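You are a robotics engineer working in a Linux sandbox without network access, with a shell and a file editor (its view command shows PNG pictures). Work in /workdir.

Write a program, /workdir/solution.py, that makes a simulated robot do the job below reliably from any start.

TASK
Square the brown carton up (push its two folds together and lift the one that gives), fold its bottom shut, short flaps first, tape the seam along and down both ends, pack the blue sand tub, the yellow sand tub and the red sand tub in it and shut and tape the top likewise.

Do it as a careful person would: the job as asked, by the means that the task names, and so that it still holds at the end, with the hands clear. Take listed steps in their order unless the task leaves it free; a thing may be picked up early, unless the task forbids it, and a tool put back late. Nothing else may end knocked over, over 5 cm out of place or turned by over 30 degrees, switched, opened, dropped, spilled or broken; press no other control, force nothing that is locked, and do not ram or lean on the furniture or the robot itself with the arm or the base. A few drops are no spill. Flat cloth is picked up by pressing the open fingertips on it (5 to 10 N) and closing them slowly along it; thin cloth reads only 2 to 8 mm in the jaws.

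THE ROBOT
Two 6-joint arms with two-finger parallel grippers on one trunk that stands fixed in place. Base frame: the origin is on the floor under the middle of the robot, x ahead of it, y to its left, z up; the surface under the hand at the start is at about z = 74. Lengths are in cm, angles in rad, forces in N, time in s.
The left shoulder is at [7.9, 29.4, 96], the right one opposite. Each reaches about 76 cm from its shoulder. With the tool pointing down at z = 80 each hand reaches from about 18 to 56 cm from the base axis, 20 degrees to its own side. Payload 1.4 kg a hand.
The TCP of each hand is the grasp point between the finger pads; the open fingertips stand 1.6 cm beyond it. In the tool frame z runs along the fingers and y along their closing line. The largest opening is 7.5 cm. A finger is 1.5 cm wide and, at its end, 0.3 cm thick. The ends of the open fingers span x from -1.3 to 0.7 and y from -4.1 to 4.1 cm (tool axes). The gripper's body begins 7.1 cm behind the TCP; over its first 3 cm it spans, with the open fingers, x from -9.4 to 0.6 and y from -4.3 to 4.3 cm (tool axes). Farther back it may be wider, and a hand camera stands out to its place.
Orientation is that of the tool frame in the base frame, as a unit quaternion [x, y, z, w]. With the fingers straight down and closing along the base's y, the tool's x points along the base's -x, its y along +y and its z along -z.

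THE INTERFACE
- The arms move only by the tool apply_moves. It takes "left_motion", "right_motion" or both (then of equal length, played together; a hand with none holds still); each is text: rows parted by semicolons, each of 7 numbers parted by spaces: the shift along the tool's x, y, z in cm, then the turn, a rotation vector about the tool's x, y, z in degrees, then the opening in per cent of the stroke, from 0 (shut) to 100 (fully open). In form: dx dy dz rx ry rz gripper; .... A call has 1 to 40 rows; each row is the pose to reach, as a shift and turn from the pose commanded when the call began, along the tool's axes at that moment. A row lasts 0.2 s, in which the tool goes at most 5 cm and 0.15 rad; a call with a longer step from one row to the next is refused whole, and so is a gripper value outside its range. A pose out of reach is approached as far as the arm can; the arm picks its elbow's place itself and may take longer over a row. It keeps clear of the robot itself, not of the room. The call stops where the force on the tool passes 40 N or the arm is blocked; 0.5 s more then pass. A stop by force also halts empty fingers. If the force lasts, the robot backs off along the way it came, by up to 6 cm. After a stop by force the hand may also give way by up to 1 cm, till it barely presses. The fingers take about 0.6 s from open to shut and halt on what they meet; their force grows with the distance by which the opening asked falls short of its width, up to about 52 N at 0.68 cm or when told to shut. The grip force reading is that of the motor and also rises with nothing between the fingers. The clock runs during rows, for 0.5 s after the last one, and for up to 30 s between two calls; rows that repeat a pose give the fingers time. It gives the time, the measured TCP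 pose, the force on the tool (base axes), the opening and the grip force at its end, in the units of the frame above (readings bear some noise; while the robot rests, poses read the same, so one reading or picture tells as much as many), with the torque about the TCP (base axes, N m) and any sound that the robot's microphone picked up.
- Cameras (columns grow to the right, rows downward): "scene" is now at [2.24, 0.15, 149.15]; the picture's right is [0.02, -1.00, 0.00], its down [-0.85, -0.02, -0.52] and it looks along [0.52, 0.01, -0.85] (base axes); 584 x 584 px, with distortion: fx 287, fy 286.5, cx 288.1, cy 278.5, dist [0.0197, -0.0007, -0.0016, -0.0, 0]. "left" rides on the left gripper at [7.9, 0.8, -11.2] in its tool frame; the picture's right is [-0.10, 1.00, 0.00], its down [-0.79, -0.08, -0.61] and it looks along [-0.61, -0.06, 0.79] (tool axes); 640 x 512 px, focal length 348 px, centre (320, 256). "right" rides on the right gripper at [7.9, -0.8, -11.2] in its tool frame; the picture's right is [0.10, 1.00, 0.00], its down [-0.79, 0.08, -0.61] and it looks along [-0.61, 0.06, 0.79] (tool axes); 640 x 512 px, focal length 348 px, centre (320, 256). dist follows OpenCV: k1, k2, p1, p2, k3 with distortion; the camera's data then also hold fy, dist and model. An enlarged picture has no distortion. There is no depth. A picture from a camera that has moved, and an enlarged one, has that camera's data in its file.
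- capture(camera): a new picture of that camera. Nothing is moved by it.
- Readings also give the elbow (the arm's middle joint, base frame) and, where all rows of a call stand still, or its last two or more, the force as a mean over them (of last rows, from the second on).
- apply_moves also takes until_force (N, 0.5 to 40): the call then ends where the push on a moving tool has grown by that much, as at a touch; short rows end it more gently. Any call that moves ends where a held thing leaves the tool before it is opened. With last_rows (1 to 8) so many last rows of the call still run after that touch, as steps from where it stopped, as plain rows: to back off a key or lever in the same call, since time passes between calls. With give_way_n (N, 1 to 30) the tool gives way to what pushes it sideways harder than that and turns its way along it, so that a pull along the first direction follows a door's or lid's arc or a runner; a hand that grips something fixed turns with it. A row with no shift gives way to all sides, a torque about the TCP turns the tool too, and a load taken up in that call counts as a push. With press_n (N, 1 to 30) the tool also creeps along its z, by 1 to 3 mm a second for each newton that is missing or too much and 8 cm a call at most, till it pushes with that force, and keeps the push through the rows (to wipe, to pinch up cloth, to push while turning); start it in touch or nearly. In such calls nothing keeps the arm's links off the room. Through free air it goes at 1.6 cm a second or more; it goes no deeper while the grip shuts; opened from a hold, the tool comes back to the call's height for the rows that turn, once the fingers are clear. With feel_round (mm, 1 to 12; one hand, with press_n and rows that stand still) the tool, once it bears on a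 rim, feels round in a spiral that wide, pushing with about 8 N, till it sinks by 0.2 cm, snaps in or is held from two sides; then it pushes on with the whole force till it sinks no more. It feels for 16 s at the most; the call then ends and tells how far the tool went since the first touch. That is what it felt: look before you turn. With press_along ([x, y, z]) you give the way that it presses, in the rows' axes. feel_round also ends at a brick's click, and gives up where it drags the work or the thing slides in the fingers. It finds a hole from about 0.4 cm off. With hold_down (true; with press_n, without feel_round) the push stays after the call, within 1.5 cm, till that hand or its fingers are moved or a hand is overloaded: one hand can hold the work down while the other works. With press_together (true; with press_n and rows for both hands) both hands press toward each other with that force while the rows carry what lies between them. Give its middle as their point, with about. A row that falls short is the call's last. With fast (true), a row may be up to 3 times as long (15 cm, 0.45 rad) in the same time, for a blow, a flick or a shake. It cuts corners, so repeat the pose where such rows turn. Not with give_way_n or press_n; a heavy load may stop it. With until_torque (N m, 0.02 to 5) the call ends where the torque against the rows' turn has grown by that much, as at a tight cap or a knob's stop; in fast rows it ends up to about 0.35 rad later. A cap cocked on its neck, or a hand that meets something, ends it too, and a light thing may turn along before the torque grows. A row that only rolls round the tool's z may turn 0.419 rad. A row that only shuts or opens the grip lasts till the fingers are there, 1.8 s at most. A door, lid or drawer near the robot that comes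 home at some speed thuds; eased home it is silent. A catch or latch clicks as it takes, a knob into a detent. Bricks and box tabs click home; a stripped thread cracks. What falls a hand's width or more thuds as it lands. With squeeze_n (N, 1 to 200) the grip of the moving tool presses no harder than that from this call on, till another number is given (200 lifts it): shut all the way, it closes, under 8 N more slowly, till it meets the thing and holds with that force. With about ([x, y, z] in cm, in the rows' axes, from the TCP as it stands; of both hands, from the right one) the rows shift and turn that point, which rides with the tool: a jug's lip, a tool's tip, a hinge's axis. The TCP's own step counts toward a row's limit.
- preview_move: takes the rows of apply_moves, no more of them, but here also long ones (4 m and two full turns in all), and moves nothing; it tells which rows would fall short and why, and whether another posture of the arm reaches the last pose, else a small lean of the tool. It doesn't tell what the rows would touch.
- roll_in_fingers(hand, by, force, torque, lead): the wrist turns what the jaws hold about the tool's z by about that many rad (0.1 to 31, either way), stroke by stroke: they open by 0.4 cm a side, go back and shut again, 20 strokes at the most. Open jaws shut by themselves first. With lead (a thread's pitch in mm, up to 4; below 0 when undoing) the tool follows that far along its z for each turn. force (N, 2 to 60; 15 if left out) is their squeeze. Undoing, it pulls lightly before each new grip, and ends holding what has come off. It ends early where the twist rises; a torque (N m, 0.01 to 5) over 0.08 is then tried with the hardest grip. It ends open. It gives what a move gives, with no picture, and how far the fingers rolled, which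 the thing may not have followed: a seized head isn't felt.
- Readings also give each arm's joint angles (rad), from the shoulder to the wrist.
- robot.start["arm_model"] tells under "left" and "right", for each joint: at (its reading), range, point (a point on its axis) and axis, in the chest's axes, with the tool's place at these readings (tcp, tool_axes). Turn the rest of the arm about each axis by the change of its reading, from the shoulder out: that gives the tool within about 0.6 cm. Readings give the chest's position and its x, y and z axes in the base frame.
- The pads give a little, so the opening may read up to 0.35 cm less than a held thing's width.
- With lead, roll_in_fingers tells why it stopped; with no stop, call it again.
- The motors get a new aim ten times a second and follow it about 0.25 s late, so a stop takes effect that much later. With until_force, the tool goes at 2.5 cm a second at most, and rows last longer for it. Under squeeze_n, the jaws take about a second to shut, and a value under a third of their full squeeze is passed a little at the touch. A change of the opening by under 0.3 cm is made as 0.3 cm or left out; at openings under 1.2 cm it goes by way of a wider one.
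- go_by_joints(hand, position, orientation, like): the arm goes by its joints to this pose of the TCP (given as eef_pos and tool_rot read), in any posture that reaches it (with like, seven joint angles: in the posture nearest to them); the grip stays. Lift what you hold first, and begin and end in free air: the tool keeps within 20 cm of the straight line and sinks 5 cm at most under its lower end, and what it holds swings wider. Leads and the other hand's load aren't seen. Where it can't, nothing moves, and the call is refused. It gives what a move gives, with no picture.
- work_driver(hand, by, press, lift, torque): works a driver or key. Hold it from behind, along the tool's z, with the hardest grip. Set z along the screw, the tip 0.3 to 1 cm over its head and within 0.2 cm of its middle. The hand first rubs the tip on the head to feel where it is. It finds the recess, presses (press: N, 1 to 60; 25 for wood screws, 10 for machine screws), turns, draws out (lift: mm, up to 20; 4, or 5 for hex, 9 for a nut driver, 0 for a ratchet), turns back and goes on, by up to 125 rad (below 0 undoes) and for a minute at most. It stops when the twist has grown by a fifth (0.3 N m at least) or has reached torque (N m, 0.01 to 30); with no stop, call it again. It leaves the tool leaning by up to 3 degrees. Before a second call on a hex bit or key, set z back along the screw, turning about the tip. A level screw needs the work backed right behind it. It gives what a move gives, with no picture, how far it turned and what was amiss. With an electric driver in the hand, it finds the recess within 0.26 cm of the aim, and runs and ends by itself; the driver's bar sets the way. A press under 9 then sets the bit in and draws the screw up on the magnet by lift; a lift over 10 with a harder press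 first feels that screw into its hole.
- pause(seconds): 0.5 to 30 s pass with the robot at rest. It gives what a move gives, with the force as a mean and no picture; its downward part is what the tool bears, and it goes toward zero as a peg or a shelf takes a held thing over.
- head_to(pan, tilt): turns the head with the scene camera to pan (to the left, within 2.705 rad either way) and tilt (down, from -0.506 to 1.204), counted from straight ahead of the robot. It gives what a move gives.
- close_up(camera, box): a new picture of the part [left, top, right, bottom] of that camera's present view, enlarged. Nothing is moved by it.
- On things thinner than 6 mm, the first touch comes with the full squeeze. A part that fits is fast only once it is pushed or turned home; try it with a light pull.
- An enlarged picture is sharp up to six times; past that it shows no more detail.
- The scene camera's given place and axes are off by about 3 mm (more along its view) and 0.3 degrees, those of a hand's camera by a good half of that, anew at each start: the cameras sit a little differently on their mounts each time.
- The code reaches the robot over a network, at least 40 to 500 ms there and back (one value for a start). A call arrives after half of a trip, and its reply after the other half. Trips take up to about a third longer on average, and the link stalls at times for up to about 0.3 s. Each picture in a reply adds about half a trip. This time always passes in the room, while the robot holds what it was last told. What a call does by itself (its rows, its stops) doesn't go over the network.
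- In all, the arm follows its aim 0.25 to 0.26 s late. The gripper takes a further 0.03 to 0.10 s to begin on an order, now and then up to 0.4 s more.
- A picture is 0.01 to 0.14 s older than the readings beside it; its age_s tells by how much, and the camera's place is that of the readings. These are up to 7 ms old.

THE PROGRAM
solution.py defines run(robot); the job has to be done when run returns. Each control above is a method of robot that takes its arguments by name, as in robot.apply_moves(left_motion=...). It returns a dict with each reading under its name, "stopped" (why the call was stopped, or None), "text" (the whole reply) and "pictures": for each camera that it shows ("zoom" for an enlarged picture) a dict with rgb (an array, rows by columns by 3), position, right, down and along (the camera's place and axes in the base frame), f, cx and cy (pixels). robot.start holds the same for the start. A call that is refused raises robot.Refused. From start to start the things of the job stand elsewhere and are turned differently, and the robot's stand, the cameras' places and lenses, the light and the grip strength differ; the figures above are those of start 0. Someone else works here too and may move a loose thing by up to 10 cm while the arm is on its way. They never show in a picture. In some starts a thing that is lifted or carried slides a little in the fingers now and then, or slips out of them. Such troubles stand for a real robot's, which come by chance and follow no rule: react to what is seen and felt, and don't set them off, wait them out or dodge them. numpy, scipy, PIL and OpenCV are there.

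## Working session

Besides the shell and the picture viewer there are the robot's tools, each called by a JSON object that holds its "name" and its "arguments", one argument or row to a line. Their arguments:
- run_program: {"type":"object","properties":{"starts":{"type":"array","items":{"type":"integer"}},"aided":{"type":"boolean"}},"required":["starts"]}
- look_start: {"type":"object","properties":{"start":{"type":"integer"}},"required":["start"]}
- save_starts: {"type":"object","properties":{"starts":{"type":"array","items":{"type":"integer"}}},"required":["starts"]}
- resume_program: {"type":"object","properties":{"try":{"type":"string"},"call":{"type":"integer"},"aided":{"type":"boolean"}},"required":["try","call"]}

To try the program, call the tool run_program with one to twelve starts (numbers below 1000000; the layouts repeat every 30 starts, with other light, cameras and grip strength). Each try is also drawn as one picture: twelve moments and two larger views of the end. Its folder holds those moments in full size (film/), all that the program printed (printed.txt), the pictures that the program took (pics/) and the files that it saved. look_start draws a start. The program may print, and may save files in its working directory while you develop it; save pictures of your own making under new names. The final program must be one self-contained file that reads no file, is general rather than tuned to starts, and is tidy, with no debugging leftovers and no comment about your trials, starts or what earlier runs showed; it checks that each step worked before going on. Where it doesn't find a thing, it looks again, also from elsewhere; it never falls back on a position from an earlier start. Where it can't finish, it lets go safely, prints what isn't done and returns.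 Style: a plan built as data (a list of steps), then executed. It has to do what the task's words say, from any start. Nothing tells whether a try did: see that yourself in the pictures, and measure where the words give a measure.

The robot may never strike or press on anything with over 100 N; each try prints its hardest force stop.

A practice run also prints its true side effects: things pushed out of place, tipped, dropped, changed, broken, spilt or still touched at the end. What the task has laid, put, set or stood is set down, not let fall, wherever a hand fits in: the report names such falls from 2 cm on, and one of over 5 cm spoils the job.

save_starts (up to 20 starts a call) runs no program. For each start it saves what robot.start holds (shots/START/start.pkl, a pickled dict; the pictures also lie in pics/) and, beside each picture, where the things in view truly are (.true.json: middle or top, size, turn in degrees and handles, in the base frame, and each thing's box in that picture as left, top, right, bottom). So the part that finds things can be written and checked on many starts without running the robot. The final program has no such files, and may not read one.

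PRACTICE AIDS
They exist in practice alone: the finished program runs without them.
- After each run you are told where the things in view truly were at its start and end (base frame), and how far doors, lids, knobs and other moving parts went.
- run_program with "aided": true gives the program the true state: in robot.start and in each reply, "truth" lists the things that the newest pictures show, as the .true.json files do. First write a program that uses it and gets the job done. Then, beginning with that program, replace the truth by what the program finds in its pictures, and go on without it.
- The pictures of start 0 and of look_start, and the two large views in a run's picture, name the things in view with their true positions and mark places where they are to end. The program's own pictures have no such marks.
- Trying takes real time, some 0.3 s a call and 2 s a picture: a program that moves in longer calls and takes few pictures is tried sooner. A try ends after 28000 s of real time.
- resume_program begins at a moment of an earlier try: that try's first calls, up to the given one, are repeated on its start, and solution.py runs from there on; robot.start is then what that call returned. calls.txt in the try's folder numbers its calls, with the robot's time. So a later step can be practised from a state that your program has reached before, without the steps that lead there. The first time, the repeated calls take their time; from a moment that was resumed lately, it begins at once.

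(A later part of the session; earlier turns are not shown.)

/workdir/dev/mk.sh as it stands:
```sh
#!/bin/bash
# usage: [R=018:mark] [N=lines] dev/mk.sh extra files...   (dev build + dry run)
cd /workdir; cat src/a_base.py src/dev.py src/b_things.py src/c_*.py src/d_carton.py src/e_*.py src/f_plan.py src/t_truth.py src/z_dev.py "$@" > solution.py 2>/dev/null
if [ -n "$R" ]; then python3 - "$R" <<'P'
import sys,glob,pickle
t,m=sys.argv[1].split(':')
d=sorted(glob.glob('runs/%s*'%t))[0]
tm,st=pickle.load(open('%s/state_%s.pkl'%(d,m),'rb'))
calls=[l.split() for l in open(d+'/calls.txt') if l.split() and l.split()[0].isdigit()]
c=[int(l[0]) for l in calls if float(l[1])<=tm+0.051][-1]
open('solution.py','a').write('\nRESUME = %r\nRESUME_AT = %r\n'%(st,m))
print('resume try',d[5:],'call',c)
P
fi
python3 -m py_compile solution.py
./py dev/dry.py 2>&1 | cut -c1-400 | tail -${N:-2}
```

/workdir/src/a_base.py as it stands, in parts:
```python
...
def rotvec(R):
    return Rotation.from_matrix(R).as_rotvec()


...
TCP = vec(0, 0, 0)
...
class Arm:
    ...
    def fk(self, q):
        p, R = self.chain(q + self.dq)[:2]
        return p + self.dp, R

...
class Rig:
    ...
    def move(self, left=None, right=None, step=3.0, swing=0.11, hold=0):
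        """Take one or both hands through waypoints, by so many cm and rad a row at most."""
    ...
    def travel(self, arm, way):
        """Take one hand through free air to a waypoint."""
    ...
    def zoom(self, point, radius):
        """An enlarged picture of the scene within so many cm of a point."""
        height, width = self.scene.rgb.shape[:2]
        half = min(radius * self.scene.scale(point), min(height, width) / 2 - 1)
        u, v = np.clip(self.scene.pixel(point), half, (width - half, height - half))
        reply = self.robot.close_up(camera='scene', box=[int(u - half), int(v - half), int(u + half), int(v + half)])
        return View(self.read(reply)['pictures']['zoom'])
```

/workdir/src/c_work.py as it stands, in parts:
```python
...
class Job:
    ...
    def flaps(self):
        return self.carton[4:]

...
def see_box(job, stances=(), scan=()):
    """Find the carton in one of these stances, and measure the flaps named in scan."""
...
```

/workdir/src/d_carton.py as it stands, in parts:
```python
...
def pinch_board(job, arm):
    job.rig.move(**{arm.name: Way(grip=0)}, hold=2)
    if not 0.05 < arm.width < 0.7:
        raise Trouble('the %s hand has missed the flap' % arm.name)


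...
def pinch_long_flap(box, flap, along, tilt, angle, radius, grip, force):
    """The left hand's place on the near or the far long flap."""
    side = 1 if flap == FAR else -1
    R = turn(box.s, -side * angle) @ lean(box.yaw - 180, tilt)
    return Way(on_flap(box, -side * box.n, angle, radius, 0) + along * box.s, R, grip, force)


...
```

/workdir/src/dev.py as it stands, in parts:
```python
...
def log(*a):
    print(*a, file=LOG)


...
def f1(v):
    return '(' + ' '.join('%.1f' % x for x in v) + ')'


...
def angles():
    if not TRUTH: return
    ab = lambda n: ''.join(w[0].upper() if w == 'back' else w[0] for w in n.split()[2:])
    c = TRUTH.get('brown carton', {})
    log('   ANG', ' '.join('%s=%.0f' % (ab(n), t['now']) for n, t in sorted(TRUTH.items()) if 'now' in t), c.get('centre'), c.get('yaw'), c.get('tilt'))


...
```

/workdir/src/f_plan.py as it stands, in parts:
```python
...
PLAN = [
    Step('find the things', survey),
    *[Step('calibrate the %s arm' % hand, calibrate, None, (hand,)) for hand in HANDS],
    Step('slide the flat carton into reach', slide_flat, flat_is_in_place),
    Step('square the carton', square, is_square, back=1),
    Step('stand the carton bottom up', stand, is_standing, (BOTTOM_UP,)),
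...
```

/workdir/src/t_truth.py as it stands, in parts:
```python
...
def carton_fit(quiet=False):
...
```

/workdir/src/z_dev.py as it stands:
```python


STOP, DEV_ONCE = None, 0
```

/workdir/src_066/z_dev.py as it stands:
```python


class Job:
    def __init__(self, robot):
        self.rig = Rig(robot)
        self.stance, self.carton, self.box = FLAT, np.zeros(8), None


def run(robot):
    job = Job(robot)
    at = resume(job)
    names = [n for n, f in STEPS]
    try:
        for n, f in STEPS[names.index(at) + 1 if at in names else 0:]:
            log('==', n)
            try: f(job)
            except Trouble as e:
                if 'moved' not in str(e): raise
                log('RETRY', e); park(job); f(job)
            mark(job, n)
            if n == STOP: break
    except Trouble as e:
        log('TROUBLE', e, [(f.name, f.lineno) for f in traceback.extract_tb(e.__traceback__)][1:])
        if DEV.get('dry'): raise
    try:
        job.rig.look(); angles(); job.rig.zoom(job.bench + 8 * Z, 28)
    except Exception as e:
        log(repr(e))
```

```bash
cd /workdir; cut -c1-230 runs/067_start28/log.txt | grep -v '^   F ' | awk 'NR>60' | head -230
```

```text
t169 r (49.2 -30.5 79.3) e(0.0 -0.2 0.1) w0.0 
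   CONFIRM (0.0 -0.0 -0.0 0.2) misfit 0.03 gain 0.00
t171 r (49.2 -30.5 75.2) e(0.3 -0.2 0.3) w0.0 
t172 r (49.2 -30.5 74.5) e(0.3 -0.1 0.3) w0.0 
t173 r (49.2 -30.5 73.8) e(0.3 -0.1 0.6) w0.0 
t174 r (49.2 -30.5 73.2) e(0.3 -0.2 1.2) w0.0 
t175 r (49.2 -30.5 72.5) e(0.3 -0.1 1.8) w0.0 
t177 r (49.5 -30.6 79.2) e(0.0 -0.2 -0.0) w0.0 
   CAL right [ 0.2 -0.2  0.9  1.7  1.4 -3. ] [ 0.81 -0.08  0.13 -0.19  0.03  0.05] 0.0:0.13 0.1:0.30 0.2:0.12 1.0:0.15 1.1:0.39 1.2:0.29 2.0:0.09 3.0:0.03 3.1:0.09 3.2:0.05 4.0:0.16 4.1:0.14 4.2:0.02 5.0:0.06 5.1:0.04 5.2:0.13 6.0
t182 r (20.0 -50.0 97.0) e(-0.0 -0.2 -0.0) w0.0 
MARK 2 181.8
== 3 slide the flat carton into reach
   BOX flat (51.3 -16.5 89.8 3.4 0.0 0.0 0.0 0.0) misfit 0.02 err (-0.3 -0.3 0.1) yaw 0.4 skew 2
   ANG Bbf=0 Btf=0 Bw=178 fbf=0 ftf=0 lbf=0 ltf=0 lw=2 rbf=-0 [51.7, -16.2, 74.2] -90.0 0
t190 l (49.3 -9.5 78.9) e(0.1 -0.2 0.5) w0.0 
t194 r (49.3 -30.5 79.3) e(0.1 0.0 0.3) w0.0 
   CONFIRM (0.1 -0.1 -0.1 -0.3) misfit 0.03 gain 0.00
t197 l (49.3 -9.5 74.9) e(0.2 -0.1 0.5) w0.0 r (49.3 -30.5 75.2) e(0.2 -0.1 0.4) w0.0 
t198 l (49.3 -9.5 74.9) e(-0.0 -0.1 0.2) F(0.0 0.0 -4.0)lag(-1.6 1.7 -3.8) w0.0 r (49.3 -30.5 75.2) e(0.1 0.0 0.3) F(0.0 0.0 -4.0)lag(-1.7 -0.0 -1.6) w0.0 
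t206 l (50.1 -11.3 79.1) e(0.1 -0.1 0.5) w0.0 r (50.0 -32.0 79.5) e(-0.1 -0.1 -0.3) w0.0 
t213 l (22.0 42.0 97.0) e(0.1 -0.2 -0.0) w0.0 
t217 r (20.0 -50.0 97.0) e(0.2 -0.0 0.0) w0.0 
   BOX flat (51.4 -17.1 90.7 3.9 0.0 0.0 0.0 0.0) misfit 0.02 err (-0.4 -0.3 0.2) yaw 0.3 skew 2
   ANG Bbf=0 Btf=0 Bw=178 fbf=0 ftf=0 lbf=0 ltf=0 lw=2 rbf=-0 [51.9, -16.8, 74.2] -89.0 0
MARK 3 217.4
== 4 square the carton
   BOX flat (51.6 -17.1 90.8 3.3 0.0 0.0 0.0 0.0) misfit 0.02 err (-0.3 -0.3 0.1) yaw 0.4 skew 2
   ANG Bbf=0 Btf=0 Bw=178 fbf=0 ftf=0 lbf=0 ltf=0 lw=2 rbf=-0 [51.9, -16.8, 74.2] -89.0 0
t228 l (37.1 -18.9 80.0) e(-0.1 -0.0 0.5) w0.0 
t234 r (50.4 -44.4 80.0) e(0.1 -0.0 0.1) w7.5 
   CONFIRM (0.0 -0.0 -0.1 -0.1) misfit 0.02 gain 0.00
t236 l (37.1 -18.9 75.0) e(0.0 -0.3 0.7) w0.0 r (50.4 -44.4 75.0) e(0.2 -0.2 0.4) w7.5 
t237 r (50.4 -44.4 73.0) e(0.4 -0.2 1.4) w7.5 
t238 r (50.4 -44.4 72.3) e(0.4 -0.2 2.0) w7.5 
t239 r (50.4 -44.4 74.2) e(0.5 -0.2 0.4) w7.5 
t240 l (37.1 -18.9 73.0) e(0.1 -0.4 1.3) w0.0 
t241 l (37.1 -18.9 72.3) e(0.2 -0.6 2.0) w0.0 
t248 l (40.3 -18.8 73.6) e(-0.1 -0.6 1.1) w0.0 
t250 l (40.2 -19.4 74.7) e(-0.4 -0.2 -0.4) F(1.0 0.0 -10.0)lag(-2.2 4.3 -6.6) w0.0 
   PIN (3.1 -0.6 -0.1) (-0.4 -0.2 -0.4)
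t252 r (50.4 -42.7 74.7) e(0.2 0.4 -0.2) F(-0.1 4.0 0.0)lag(-0.9 2.0 0.5) w7.5 
   ANG Bbf=0 Btf=0 Bw=175 fbf=-0 ftf=0 lbf=0 ltf=0 lw=5 rbf=-0 [52.8, -16.7, 74.2] -89.0 0
t260 r (50.1 -18.3 83.7) e(0.3 -0.9 0.6) w7.5 
   ANG Bbf=0 Btf=0 Bw=45 fbf=-0 ftf=0 lbf=0 ltf=0 lw=135 rbf=-0 [52.8, -16.7, 74.2] -89.0 0
t269 r (50.3 -32.8 87.2) e(0.1 -0.0 -0.3) w7.5 
t271 l (34.6 -18.9 81.0) e(0.0 -0.2 0.2) w0.0 r (50.3 -36.8 91.2) e(0.2 -0.0 0.2) w7.5 
t280 l (31.4 39.0 96.9) e(0.1 -0.2 -0.0) w0.0 
t283 l (22.0 42.0 97.0) e(-0.0 0.0 -0.1) w0.0 
t286 r (20.0 -50.0 97.0) e(0.1 0.1 -0.0) w7.5 
   BOX lying (52.4 -16.9 91.4 90.7 0.0 0.0 0.0 0.0) misfit 0.09 0.02 err (-0.3 -0.2 -0.0) yaw 0.1 skew 90
   ANG Bbf=0 Btf=0 Bw=90 fbf=-0 ftf=0 lbf=0 ltf=0 lw=90 rbf=0 rw=90 [52.8, -16.7, 74.2] -89.0 0
MARK 4 286.4
== 5 stand the carton bottom up
   BOX lying (52.5 -16.9 91.6 90.4 0.0 0.0 0.0 0.0) misfit 0.02 err (-0.3 -0.2 -0.0) yaw 0.3 skew 90
   ANG Bbf=0 Btf=0 Bw=90 fbf=-0 ftf=0 lbf=0 ltf=0 lw=90 rbf=0 rw=90 [52.8, -16.7, 74.2] -89.0 0
t296 r (38.1 -22.2 93.5) e(-0.0 -0.1 0.1) w7.5 
   CONFIRM (-0.0 0.0 -0.0 0.0) misfit 0.03 gain 0.00
t299 r (42.8 -22.1 92.3) e(-0.1 0.0 -0.2) w7.5 
t301 r (42.8 -22.1 92.3) e(0.8 0.2 1.7) w0.2 
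t303 r (37.5 -26.6 105.6) e(-0.0 -0.3 -0.2) w0.2 
t307 r (51.9 -24.8 96.7) e(-0.4 -0.2 1.0) w0.3 
t309 r (51.9 -24.8 96.7) e(-0.2 -0.1 0.3) w4.5 
t310 r (49.4 -25.1 102.2) e(-0.2 0.2 -0.3) w4.5 
t315 r (20.0 -50.0 97.0) e(0.3 -0.3 -0.1) w4.5 
   BOX bottom up (44.5 -20.7 96.1 89.1 0.0 0.0 0.0 0.0) misfit 0.03 0.09 err (-0.2 -0.3 -0.0) yaw 0.2 skew 89
   ANG Bbf=8 Btf=0 Bw=91 fbf=-0 ftf=1 lbf=0 ltf=0 lw=89 rbf=0 rtf=-0 rw=89 [37.1, -21.1, 86.6] -84.0 90
MARK 5 315.0
== 6 spread the long bottom flaps
   BOX bottom up (44.5 -20.7 96.2 89.0 0.0 0.0 0.0 0.0) misfit 0.03 err (-0.2 -0.3 -0.0) yaw 0.3 skew 89
   ANG Bbf=8 Btf=0 Bw=91 fbf=-0 ftf=1 lbf=0 ltf=0 lw=89 rbf=0 rtf=-0 rw=89 [37.1, -21.1, 86.6] -84.0 90
t326 l (34.1 -15.3 103.5) e(-0.1 0.3 0.6) w3.8 
   CONFIRM (-0.0 0.0 0.2 -0.1) misfit 0.06 gain 0.00
t328 l (36.2 -15.0 97.7) e(-0.2 0.1 0.8) w3.8 
t330 l (36.2 -15.0 97.7) e(-0.2 0.1 0.8) w0.2 
t336 r (47.5 -15.8 101.4) e(0.2 -0.2 0.1) w0.0 
t337 r (48.7 -15.7 97.5) e(0.1 -0.1 0.2) w0.0 
t341 l (32.8 -15.4 96.6) e(-0.1 -0.1 0.7) F(-3.7 -0.4 -2.6)lag(-2.4 0.1 -3.8) w0.2 r (54.6 -15.0 97.0) e(-0.3 -0.2 0.3) F(4.1 0.4 -2.9)lag(2.1 -0.3 -0.6) w0.0 
   ANG Bbf=-19 Btf=4 Bw=92 fbf=-36 ftf=-2 lbf=0 ltf=0 lw=88 rbf=0 rtf=-0 rw=88 [37.8, -21.0, 86.7] -83.0 90
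t344 l (35.3 -15.1 97.6) e(0.1 0.0 0.8) w0.2 r (47.5 -15.8 101.4) e(0.1 0.1 -0.3) w0.0 
t346 l (34.3 -15.2 102.5) e(-0.0 0.1 0.1) w3.8 
t354 l (22.0 42.0 97.0) e(0.2 -0.0 -0.1) w3.8 
t360 r (20.0 -50.0 97.0) e(0.2 -0.2 -0.1) w0.0 
   BOX bottom up (44.6 -20.9 96.7 87.5 -12.0 -8.0 0.0 0.0) misfit 0.04 err (-0.4 -0.3 -0.0) yaw 0.8 skew 88
   ANG Bbf=-5 Btf=1 Bw=92 fbf=-12 ftf=-0 lbf=0 ltf=0 lw=88 rbf=0 rtf=-0 rw=88 [37.3, -21.2, 86.6] -84.0 90
MARK 6 360.0
== 7 fold the short bottom flaps
   BOX bottom up (44.6 -20.9 96.4 87.7 -12.0 -8.0 0.0 0.0) misfit 0.04 err (-0.4 -0.3 -0.0) yaw 0.5 skew 88
   ANG Bbf=-5 Btf=1 Bw=92 fbf=-12 ftf=-0 lbf=0 ltf=0 lw=88 rbf=0 rtf=-0 rw=88 [37.3, -21.2, 86.6] -84.0 90
   extras {'left': 0, 'right': 0}
t370 l (42.8 -4.9 97.0) e(-0.3 0.1 0.6) w0.0 
t375 r (46.4 -37.0 97.0) e(0.0 -0.2 0.3) w0.0 
   CONFIRM (-0.0 0.0 0.3 -0.2) misfit 0.06 gain -0.00
t377 l (43.0 -6.8 97.3) e(-0.3 0.1 0.5) w0.0 r (46.1 -35.0 97.3) e(0.1 -0.1 -0.1) w0.0 
   ANG Bbf=-4 Btf=0 Bw=92 fbf=-12 ftf=1 lbf=145 ltf=0 lw=88 rbf=150 rtf=-0 rw=88 [37.2, -21.2, 86.6] -84.0 90
t410 l (42.8 -4.9 97.0) e(-0.4 -0.0 0.1) w0.0 r (46.4 -37.0 97.0) e(-0.1 -0.1 0.1) w0.0 
t417 l (22.0 42.0 97.0) e(0.1 -0.0 -0.2) w0.0 
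t423 r (20.0 -50.0 97.0) e(0.1 0.0 0.2) w0.0 
   BOX bottom up (44.6 -20.9 96.6 87.5 -12.0 -8.0 76.0 88.0) misfit 0.03 err (-0.2 -0.2 0.0) yaw 0.2 skew 88
   ANG Bbf=-4 Btf=0 Bw=93 fbf=-12 ftf=1 lbf=87 ltf=0 lw=87 rbf=91 rtf=-0 rw=87 [37.2, -21.2, 86.6] -84.0 90
MARK 7 422.9
== 8 fold the near bottom flap
   BOX bottom up (44.6 -20.9 96.6 87.6 -12.0 -8.0 76.0 88.0) misfit 0.03 err (-0.2 -0.2 0.0) yaw 0.2 skew 88
   ANG Bbf=-4 Btf=0 Bw=93 fbf=-12 ftf=1 lbf=87 ltf=0 lw=87 rbf=91 rtf=-0 rw=87 [37.2, -21.2, 86.6] -84.0 90
t433 l (34.5 -6.2 99.6) e(0.1 -0.1 0.6) w4.1 
   CONFIRM (-0.0 0.0 0.1 -0.4) misfit 0.04 gain 0.00
t435 l (35.4 -12.9 97.9) e(0.1 0.2 0.3) w4.1 
t437 l (35.4 -12.9 97.9) e(0.1 -0.1 0.4) w0.2 
t444 l (42.1 -12.1 92.3) e(0.3 0.1 0.4) F(0.0 0.0 -5.0)lag(-0.5 0.1 -3.1) w0.2 
   ANG Bbf=-4 Btf=-1 Bw=92 fbf=80 ftf=1 lbf=89 ltf=0 lw=88 rbf=91 rtf=-0 rw=88 [37.4, -21.1, 86.9] -83.0 91
t456 l (41.2 -5.4 96.8) e(0.1 -0.2 0.2) w3.0 
t462 l (22.0 42.0 97.0) e(0.3 0.1 -0.1) w3.0 
   BOX bottom up (44.8 -20.6 96.5 87.9 44.0 -4.0 88.0 88.0) misfit 0.02 err (-0.2 -0.2 0.0) yaw 0.2 skew 88
   ANG Bbf=-4 Btf=1 Bw=92 fbf=46 ftf=1 lbf=88 ltf=0 lw=88 rbf=91 rtf=-0 rw=88 [37.4, -21.0, 86.6] -84.0 90
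MARK 8 462.1
== 9 fold the far bottom flap
   BOX bottom up (44.8 -20.6 96.5 88.0 44.0 -4.0 88.0 88.0) misfit 0.02 err (-0.2 -0.2 0.0) yaw 0.2 skew 88
   ANG Bbf=-4 Btf=1 Bw=92 fbf=46 ftf=1 lbf=88 ltf=0 lw=88 rbf=91 rtf=-0 rw=88 [37.4, -21.0, 86.6] -84.0 90
t471 l (51.2 -4.0 99.6) e(-0.2 0.1 0.4) w4.1 
   CONFIRM (0.0 -0.0 0.1 0.1) misfit 0.04 gain 0.00
t473 l (51.8 -10.8 97.9) e(-0.3 0.3 0.5) w4.1 
t475 l (51.8 -10.8 97.9) e(-0.2 0.3 0.5) w0.2 
t482 l (45.3 -11.5 92.3) e(-2.0 -1.8 4.5) F(0.0 0.0 -5.0)lag(1.8 2.0 -10.1) w0.2 
   ANG Bbf=54 Btf=1 Bw=92 fbf=47 ftf=8 lbf=88 ltf=1 lw=88 rbf=91 rtf=-0 rw=88 [40.1, -24.0, 85.3] -89.0 59
t494 l (44.6 -4.8 96.8) e(-0.1 -0.2 1.0) w3.0 
t500 l (22.0 42.0 97.0) e(0.2 -0.1 -0.4) w3.0 
   BOX bottom up (58.6 -15.2 128.3 88.9 44.0 28.0 88.0 88.0) misfit 0.05 
   ANG Bbf=35 Btf=1 Bw=88 fbf=46 ftf=4 lbf=89 ltf=1 lw=92 rbf=91 rtf=-0 rw=92 [52.7, -19.6, 86.6] -52.0 90
FAILED 9 fold the far bottom flap
```

```bash
cd /workdir && cut -c1-250 runs/067_start5/log.txt | grep -v '^t[0-9]* [lr] ([^F]*$' | head -100
```

```text
== 0 find the things
   SEEN order tray (50.9 19.3) err (0.3 0.9)
   GUN 65.3 -38.9 yaw 3.1 misfit 0.03
   SEEN red tape gun (61.6 -40.0) 
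   SEEN blue sand tub (48.1 24.7) err (0.3 0.8)
   SEEN yellow sand tub (48.8 15.0) err (0.4 0.9)
   SEEN red sand tub (56.5 20.9) err (0.3 0.7)
   BOX flat (42.9 -5.8 90.0 4.2 0.0 0.0 0.0 0.0) misfit 0.02 err (0.1 0.7 0.3) yaw -0.1 skew 2
   ANG Bbf=0 Btf=0 Bw=178 fbf=0 ftf=0 lbf=0 ltf=0 lw=2 [42.8, -6.4, 74.2] -90.0 0
SPOTS 30.2 -75.5 (52.0 -4.9 74.0) (46.0 -11.4 74.0) (48.0 -11.4 74.0)
MARK 0 13.6
== 1 calibrate the left arm
   CAL left [ 0.1  0.4  0.3  3.1  3.2 -1.3] [ 1.01 -0.09 -0.43 -0.09 -0.11  0.12] 0.0:0.01 1.0:0.02 2.0:0.08 2.1:0.12 3.1:0.18 4.0:0.07 4.1:0.16 4.2:0.15 5.0:0.26 5.1:0.25 6.0:0.01 7.0:0.07 []
   BOX flat (43.0 -5.8 90.0 3.5 0.0 0.0 0.0 0.0) misfit 0.02 err (0.2 0.6 0.2) yaw -0.1 skew 2
   ANG Bbf=0 Btf=0 Bw=178 fbf=0 ftf=0 lbf=0 ltf=0 lw=2 [42.8, -6.4, 74.2] -90.0 0
   CONFIRM (-0.0 0.0 0.1 0.1) misfit 0.02 gain -0.00
   CONFIRM (0.0 -0.2 -0.3 0.8) misfit 0.02 gain 0.01
   CAL left [ 0.1  0.5  0.6  2.8  3.3 -1.3] [ 0.9  -0.01 -0.01 -0.1  -0.1   0.15] 0.0:0.01 1.0:0.03 2.0:0.10 2.1:0.07 3.1:0.17 4.0:0.05 4.1:0.16 4.2:0.18 5.0:0.24 5.1:0.20 6.0:0.02 7.0:0.09 [np.float64(-0.02), np.float64(0.01)]
MARK 1 93.5
== 2 calibrate the right arm
   CAL right [-0.6 -0.8  0.5  2.5 -1.4 -2.4] [ 1.69  0.21 -0.98 -0.04 -0.04 -0.02] 0.0:0.04 0.1:0.27 0.2:0.13 1.0:0.06 1.1:0.20 1.2:0.17 2.0:0.16 3.1:0.12 3.2:0.09 4.0:0.17 4.1:0.11 4.2:0.08 5.1:0.09 5.2:0.16 6.0:0.01 7.0:0.32 []
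   BOX flat (43.2 -6.0 89.7 3.7 0.0 0.0 0.0 0.0) misfit 0.02 err (0.2 0.6 0.2) yaw -0.2 skew 2
   ANG Bbf=0 Btf=0 Bw=178 fbf=0 ftf=0 lbf=0 ltf=0 lw=2 [43.0, -6.6, 74.2] -90.0 0
   CONFIRM (0.1 0.0 0.1 -0.5) misfit 0.02 gain 0.00
   CONFIRM (-0.0 -0.0 -0.0 0.2) misfit 0.02 gain -0.00
   CAL right [-0.6 -0.6  0.4  2.6 -1.5 -2.5] [ 1.17  0.44 -0.23 -0.07 -0.04  0.04] 0.0:0.04 0.1:0.37 0.2:0.06 1.0:0.05 1.1:0.32 1.2:0.09 2.0:0.20 3.1:0.09 3.2:0.20 4.0:0.22 4.1:0.17 4.2:0.06 5.1:0.12 5.2:0.18 6.0:0.03 7.0:0.26 [np.float64(0.02), np.f
MARK 2 171.6
== 3 slide the flat carton into reach
   BOX flat (43.1 -6.0 89.8 3.8 0.0 0.0 0.0 0.0) misfit 0.02 err (0.2 0.6 0.2) yaw -0.1 skew 2
   ANG Bbf=0 Btf=0 Bw=178 fbf=0 ftf=0 lbf=0 ltf=0 lw=2 [43.0, -6.6, 74.2] -90.0 0
   CONFIRM (-0.0 -0.0 -0.2 0.6) misfit 0.02 gain -0.00
t187 l (41.2 1.0 74.9) e(0.2 -0.2 0.2) F(0.0 0.0 -4.0)lag(-1.7 1.5 -2.9) w0.0 r (41.1 -20.0 75.2) e(0.1 0.2 0.4) F(0.0 0.0 -4.0)lag(-1.5 -0.6 -1.4) w0.0 
   F l miss (0.6 0.6 -0.1) extra (0.0 0.0 0.0) r miss (2.0 0.2 -0.3) extra (0.0 0.0 0.0)
   F l miss (0.0 -0.0 -0.1) extra (0.5 0.5 0.0) r miss (0.6 -0.1 -0.3) extra (1.6 0.2 0.0)
   F l miss (0.0 -0.1 -0.0) extra (0.5 0.5 0.0) r miss (-0.2 -0.0 -0.3) extra (2.1 0.1 0.0)
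   F l miss (-0.0 0.1 -0.0) extra (0.6 0.4 0.0) r miss (-0.1 0.1 -0.3) extra (1.9 0.0 0.0)
   F l miss (-0.1 0.1 -0.0) extra (0.5 0.5 0.0) r miss (-0.1 0.0 -0.3) extra (1.9 0.1 0.0)
   F l miss (-0.1 0.1 -0.0) extra (0.5 0.5 0.0) r miss (-0.1 0.0 -0.3) extra (1.8 0.1 0.0)
   BOX flat (50.0 -4.7 97.8 3.5 0.0 0.0 0.0 0.0) misfit 0.02 
   ANG Bbf=0 Btf=0 Bw=178 fbf=0 ftf=0 lbf=0 ltf=0 lw=2 [49.8, -5.4, 74.2] -82.0 0
FAILED 3 slide the flat carton into reach
```

```bash
cd /workdir && ls runs/067_start28 runs/067_start28/film | head -80; grep -n "" runs/067_start28/calls.txt | tail -22 | cut -c1-150
```

```text
runs/067_start28:
box_0010.jpg
box_0068.jpg
box_0152.jpg
box_0181.jpg
box_0217.jpg
box_0286.jpg
box_0315.jpg
box_0360.jpg
box_0422.jpg
box_0462.jpg
box_0500.jpg
cal_left.pkl
cal_right.pkl
calls.txt
film
film.png
gun_0010.jpg
log.txt
pics
printed.txt
solution.py
state_0.pkl
state_1.pkl
state_2.pkl
state_3.pkl
state_4.pkl
state_5.pkl
state_6.pkl
state_7.pkl
state_8.pkl

runs/067_start28/film:
00_0s.png
01_12s.png
02_40s.png
03_77s.png
04_139s.png
05_182s.png
06_260s.png
07_317s.png
08_362s.png
09_423s.png
10_464s.png
11_501s.png
202:202 432.7 s apply_moves
203:203 432.9 s close_up
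204:204 435.0 s apply_moves
205:205 436.6 s apply_moves
206:206 443.6 s apply_moves
207:207 452.6 s pause
208:208 456.4 s apply_moves
209:209 462.1 s apply_moves
210:210 462.4 s capture
211:211 462.8 s close_up
212:212 464.0 s capture
213:213 464.3 s close_up
214:214 470.6 s apply_moves
215:215 470.9 s close_up
216:216 472.9 s apply_moves
217:217 474.6 s apply_moves
218:218 481.7 s apply_moves
219:219 490.5 s pause
220:220 494.3 s apply_moves
221:221 500.3 s apply_moves
222:222 500.6 s capture
223:223 500.9 s close_up
```

View /workdir/runs/067_start28/film.png

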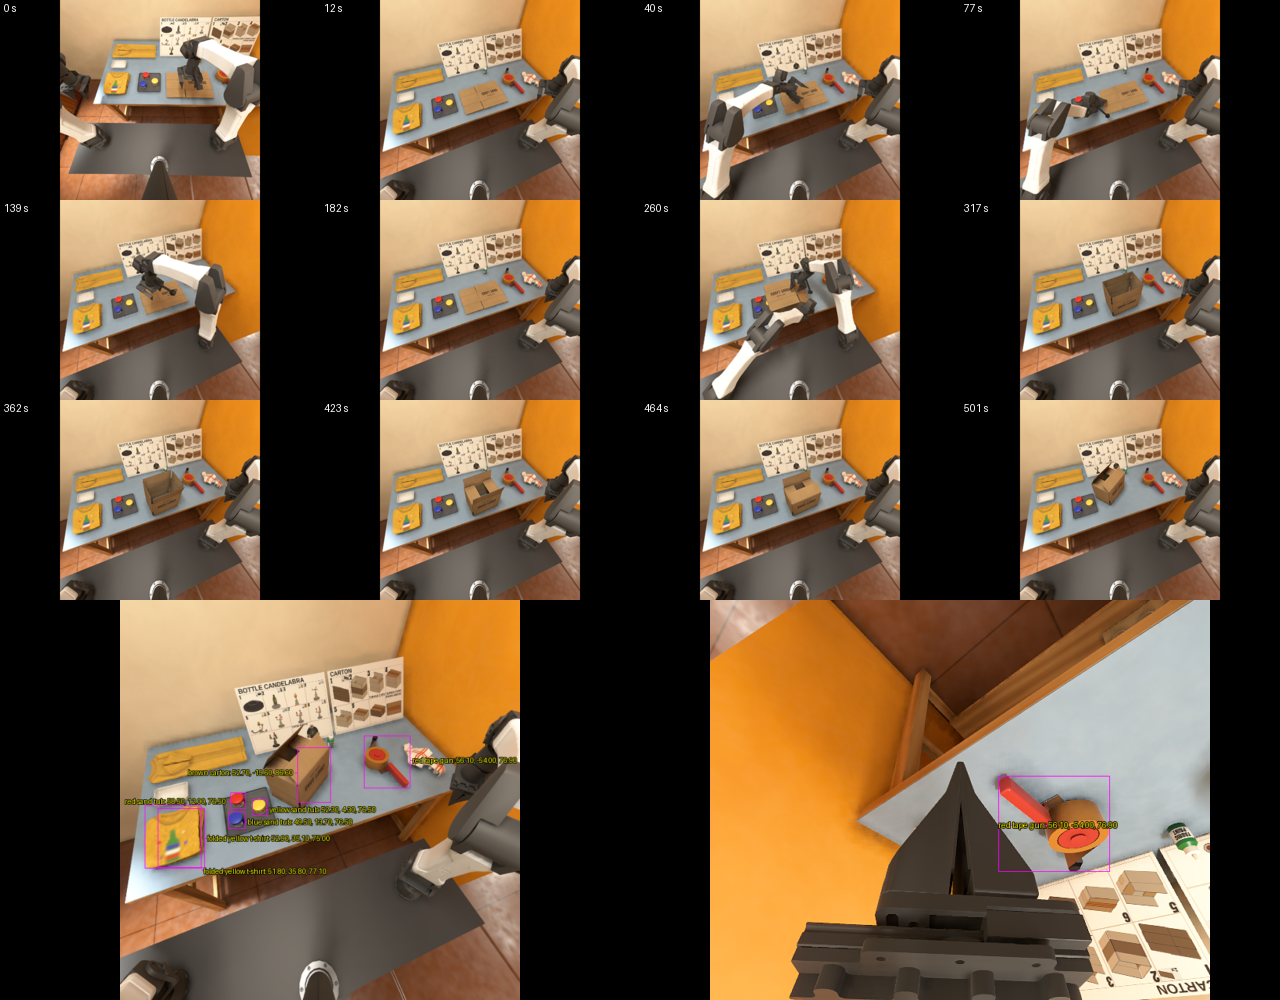

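```bash
cd /workdir && cat > tmp/o.py <<'E'
DEV_ONCE = 1; STOP = 9
def fold_long_flap(job, flap):
    rig, arm, box = job.rig, job.rig.left, see_box(job)
    def pinch(angle, grip=0, push=0.0, back=0.0):
        way = pinch_long_flap(box, flap, 9.0, 76, angle, 6.2, grip, -push * Z)
        return way._replace(p=way.p - back * way.R[:, 2])
    first = max(-5, job.flaps[flap])
    arm.point = TCP
    rig.travel(arm, pinch(first, 55, 0, 7))
    rig.move(left=pinch(first, 55), step=2)
    pinch_board(job, arm)
    for angle in (0, 10, 20, 30, 40, 50, 60, 72, 84):
        rig.move(left=pinch(angle, 0, 5), swing=0.06)
        rig.zoom(box.rim, 22); angles(); carton_fit(); log('   ROT', f1(np.degrees(rotvec(arm.fk(arm.q)[1] @ arm.aim[1].T))))
    rig.move(left=[pinch(60, 0, 3), pinch(50), pinch(50, 40), pinch(50, 40), pinch(50, 40, 0, 7)], step=2)
PLAN[9] = PLAN[9]._replace(action=fold_long_flap, check=None)
E
R=067_start28:8 dev/mk.sh tmp/o.py
```

```text
resume try 067_start28 call 209
   margin 0.15 
DRY OK arms gap 31.3 time 21 cpu 0.2
```

{"name": "resume_program", "arguments": {
  "try": "067_start28",
  "call": 209,
  "aided": true
}}

```text
start 28: the program ran to its end; ended at 496 s after 26 calls; force stops 0; side effects: none; picture: runs/068_start28/film.png
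truly, at the start (base frame, cm): brown carton middle [51.5, -16.0, 74.2], turned -90.0 degrees; blue sand tub middle [49.5, 13.7, 76.5], turned -109.0 degrees; brown carton inside top [47.0, -16.0, 81.8], turned -90.0 degrees; yellow sand tub middle [52.3, 4.3, 76.5], turned -71.0 degrees; red sand tub middle [58.5, 12.0, 76.5], turned -102.0 degrees; brown carton left bottom flap middle [43.0, -12.5, 74.8], turned to 0.0 degrees (shut 90.0, open 0.0); brown carton front bottom flap middle [42.6, -16.0, 74.2], turned to 0.0 degrees (shut 90.0, open 0.0); brown carton back bottom flap middle [42.6, -31.0, 75.1], turned to 0.0 degrees (shut 90.0, open 0.0); brown carton left wall middle [51.5, -12.5, 74.8], turned to 2.0 degrees (shut 90.0, open 0.0); brown carton back wall middle [51.5, -31.0, 75.1], turned to 178.0 degrees (shut 90.0, open 0.0); brown carton left top flap middle [60.0, -12.5, 74.8], turned to 0.0 degrees (shut 90.0, open 0.0); brown carton front top flap middle [60.4, -16.0, 74.2], turned to 0.0 degrees (shut 90.0, open 0.0); folded yellow t-shirt middle [51.8, 35.8, 77.1], turned -89.0 degrees; folded yellow t-shirt middle [52.9, 35.1, 75.0], turned -91.0 degrees; brown carton back top flap middle [60.4, -31.0, 75.1], turned to 0.0 degrees (shut 90.0, open 0.0); order tray middle [53.5, 9.0, 74.6], turned -90.0 degrees
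truly, at the end (base frame, cm): brown carton middle [41.0, -23.6, 86.6], turned -61.0 degrees; blue sand tub middle [49.5, 13.7, 76.5], turned -109.0 degrees; brown carton inside top [47.8, -19.9, 91.1], turned -61.0 degrees; yellow sand tub middle [52.3, 4.3, 76.5], turned -71.0 degrees; brown carton left bottom flap middle [44.2, -13.6, 91.5], turned to 87.6 degrees (shut 90.0, open 0.0); brown carton left wall middle [42.4, -10.2, 86.6], turned to 88.8 degrees (shut 90.0, open 0.0); brown carton back bottom flap middle [52.8, -17.4, 94.9], turned to 32.3 degrees (shut 90.0, open 0.0); brown carton front bottom flap middle [43.4, -22.3, 94.4], turned to 45.8 degrees (shut 90.0, open 0.0); brown carton back wall middle [54.6, -16.4, 86.6], turned to 91.2 degrees (shut 90.0, open 0.0); brown carton left top flap middle [42.5, -10.3, 78.2], turned to 1.4 degrees (shut 90.0, open 0.0); brown carton right bottom flap middle [51.5, -26.4, 91.3], turned to 90.7 degrees (shut 90.0, open 0.0); brown carton back top flap middle [54.5, -16.4, 77.8], turned to 1.2 degrees (shut 90.0, open 0.0); brown carton front top flap middle [41.1, -23.5, 77.8], turned to 1.8 degrees (shut 90.0, open 0.0); order tray middle [53.5, 9.0, 74.6], turned -90.0 degrees; brown carton right wall middle [53.3, -29.8, 86.6], turned to 88.8 degrees (shut 90.0, open 0.0); brown carton right top flap middle [53.2, -29.8, 78.2], turned to -0.0 degrees (shut 90.0, open 0.0)
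truly, parts that move: brown carton left bottom flap turns from 90 (shut) to 0 (open) degrees: 0 at the start, 0 to 144.8 on the way, 87.6 at the end; brown carton front bottom flap turns from 90 (shut) to 0 (open) degrees: 0 at the start, -35.6 to 79.8 on the way, 45.8 at the end; brown carton back bottom flap turns from 90 (shut) to 0 (open) degrees: 0 at the start, -19.3 to 65.3 on the way, 32.3 at the end; brown carton left wall turns from 90 (shut) to 0 (open) degrees: 2 at the start, 2 to 135 on the way, 88.8 at the end; brown carton back wall turns from 90 (shut) to 0 (open) degrees: 178 at the start, 45 to 178 on the way, 91.2 at the end; brown carton left top flap turns from 90 (shut) to 0 (open) degrees: 0 at the start, 0 to 1.5 on the way, 1.4 at the end; brown carton front top flap turns from 90 (shut) to 0 (open) degrees: 0 at the start, -12.4 to 9.6 on the way, 1.8 at the end; brown carton back top flap turns from 90 (shut) to 0 (open) degrees: 0 at the start, -0.7 to 4.2 on the way, 1.2 at the end
```

```bash
cd /workdir; cut -c1-200 runs/068*/log.txt
```

```text
== 9 fold the far bottom flap
   BOX bottom up (44.8 -20.7 96.6 88.0 44.0 -4.0 88.0 88.0) misfit 0.02 err (-0.2 -0.3 0.0) yaw 0.3 skew 88
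   ANG Bbf=-4 fbf=46 ftf=1 lbf=88 rbf=91 rtf=-0 rw=88 [37.4, -21.0, 86.6] -84.0 90
t471 l (51.2 -4.0 99.6) e(-0.2 0.2 0.4) w4.1 
t472 l (51.8 -10.8 97.9) e(-0.2 0.3 0.6) w4.1 
t474 l (51.8 -10.8 97.9) e(-0.1 0.3 0.6) w0.2 
t475 l (51.4 -10.8 97.9) e(0.1 0.2 0.4) F(0.0 0.0 -5.0)lag(-0.7 0.5 -4.9) w0.2 
   ANG Bbf=-1 Btf=1 Bw=92 fbf=46 ftf=1 lbf=88 ltf=0 lw=88 rbf=91 rtf=-0 rw=88 [37.3, -21.0, 86.7] -84.0 90
   CARTON (44.9 -20.4 86.6) yaw 96 roll -0 pitch -180 a 88
   ROT (-0.8 0.7 -0.1)
t477 l (50.3 -11.0 97.8) e(-0.1 0.2 0.5) F(0.0 0.0 -5.0)lag(-0.7 0.6 -5.2) w0.2 
   ANG Bbf=8 Btf=1 Bw=92 fbf=46 ftf=1 lbf=88 ltf=0 lw=88 rbf=91 rtf=-0 rw=88 [37.3, -21.0, 86.6] -84.0 90
   CARTON (44.9 -20.4 86.6) yaw 96 roll -0 pitch -180 a 88
   ROT (-0.7 1.0 0.0)
t479 l (49.3 -11.1 97.5) e(-0.1 0.2 0.5) F(0.0 0.0 -5.0)lag(-0.8 0.7 -5.5) w0.2 
   ANG Bbf=18 Btf=1 Bw=92 fbf=46 ftf=1 lbf=88 ltf=0 lw=88 rbf=91 rtf=-0 rw=88 [37.3, -21.0, 86.6] -84.0 90
   CARTON (45.0 -20.4 86.6) yaw 96 roll -0 pitch -180 a 88
   ROT (-0.8 1.2 -0.0)
t481 l (48.3 -11.2 97.1) e(-0.2 0.1 0.6) F(0.0 0.0 -5.0)lag(-0.7 0.8 -5.8) w0.2 
   ANG Bbf=28 Btf=1 Bw=92 fbf=46 ftf=1 lbf=88 ltf=0 lw=88 rbf=91 rtf=-0 rw=88 [37.3, -21.0, 86.6] -84.0 90
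   CARTON (45.0 -20.5 86.6) yaw 96 roll -0 pitch -180 a 88
   ROT (-0.9 1.5 -0.3)
t483 l (47.5 -11.3 96.4) e(-0.3 0.0 0.5) F(0.0 0.0 -5.0)lag(-0.7 0.9 -6.0) w0.2 
   ANG Bbf=38 Btf=2 Bw=92 fbf=46 ftf=-0 lbf=88 ltf=0 lw=88 rbf=91 rtf=-0 rw=88 [37.5, -21.0, 86.6] -84.0 90
   CARTON (45.2 -20.5 86.6) yaw 96 roll 0 pitch -180 a 88
   ROT (-0.7 1.2 -0.3)
t485 l (46.7 -11.4 95.7) e(-0.3 0.0 0.4) F(0.0 0.0 -5.0)lag(-0.6 0.9 -6.0) w0.2 
   ANG Bbf=48 Btf=2 Bw=92 fbf=46 ftf=-0 lbf=88 ltf=0 lw=88 rbf=91 rtf=-0 rw=88 [37.6, -21.0, 86.6] -84.0 90
   CARTON (45.3 -20.5 86.6) yaw 96 roll 0 pitch 180 a 88
   ROT (-0.5 1.0 -0.8)
t487 l (46.1 -11.5 94.8) e(-0.2 -0.0 1.0) F(0.0 0.0 -5.0)lag(-0.6 0.8 -6.7) w0.3 
   ANG Bbf=53 Btf=1 Bw=92 fbf=46 ftf=-2 lbf=88 ltf=0 lw=88 rbf=91 rtf=-0 rw=88 [37.6, -21.0, 86.6] -85.0 89
   CARTON (45.3 -20.5 86.8) yaw 95 roll -0 pitch 179 a 88
   ROT (-1.9 4.1 -0.3)
t489 l (45.6 -11.5 93.6) e(-0.5 -0.7 3.7) F(0.0 0.0 -5.0)lag(0.0 1.1 -9.5) w0.4 
   ANG Bbf=51 Btf=1 Bw=93 fbf=48 ftf=-12 lbf=89 ltf=0 lw=87 rbf=91 rtf=-0 rw=87 [38.4, -22.4, 87.3] -85.0 79
   CARTON (45.9 -21.9 88.8) yaw 95 roll -4 pitch 169 a 87
   ROT (-6.4 3.3 -2.5)
t491 l (45.3 -11.6 92.3) e(-0.6 -0.9 3.4) F(0.0 0.0 -5.0)lag(0.3 1.2 -9.1) w0.3 
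   ANG Bbf=65 Btf=1 Bw=88 fbf=46 ftf=10 lbf=89 ltf=2 lw=92 rbf=91 rtf=-0 rw=92 [41.2, -24.2, 86.1] -83.0 67
   CARTON (48.1 -22.8 89.0) yaw 96 roll -5 pitch 157 a 92
   ROT (-4.5 -4.0 -1.5)
t496 l (44.6 -4.8 96.8) e(0.0 -0.0 0.3) w3.0 
MARK 9 495.5
```

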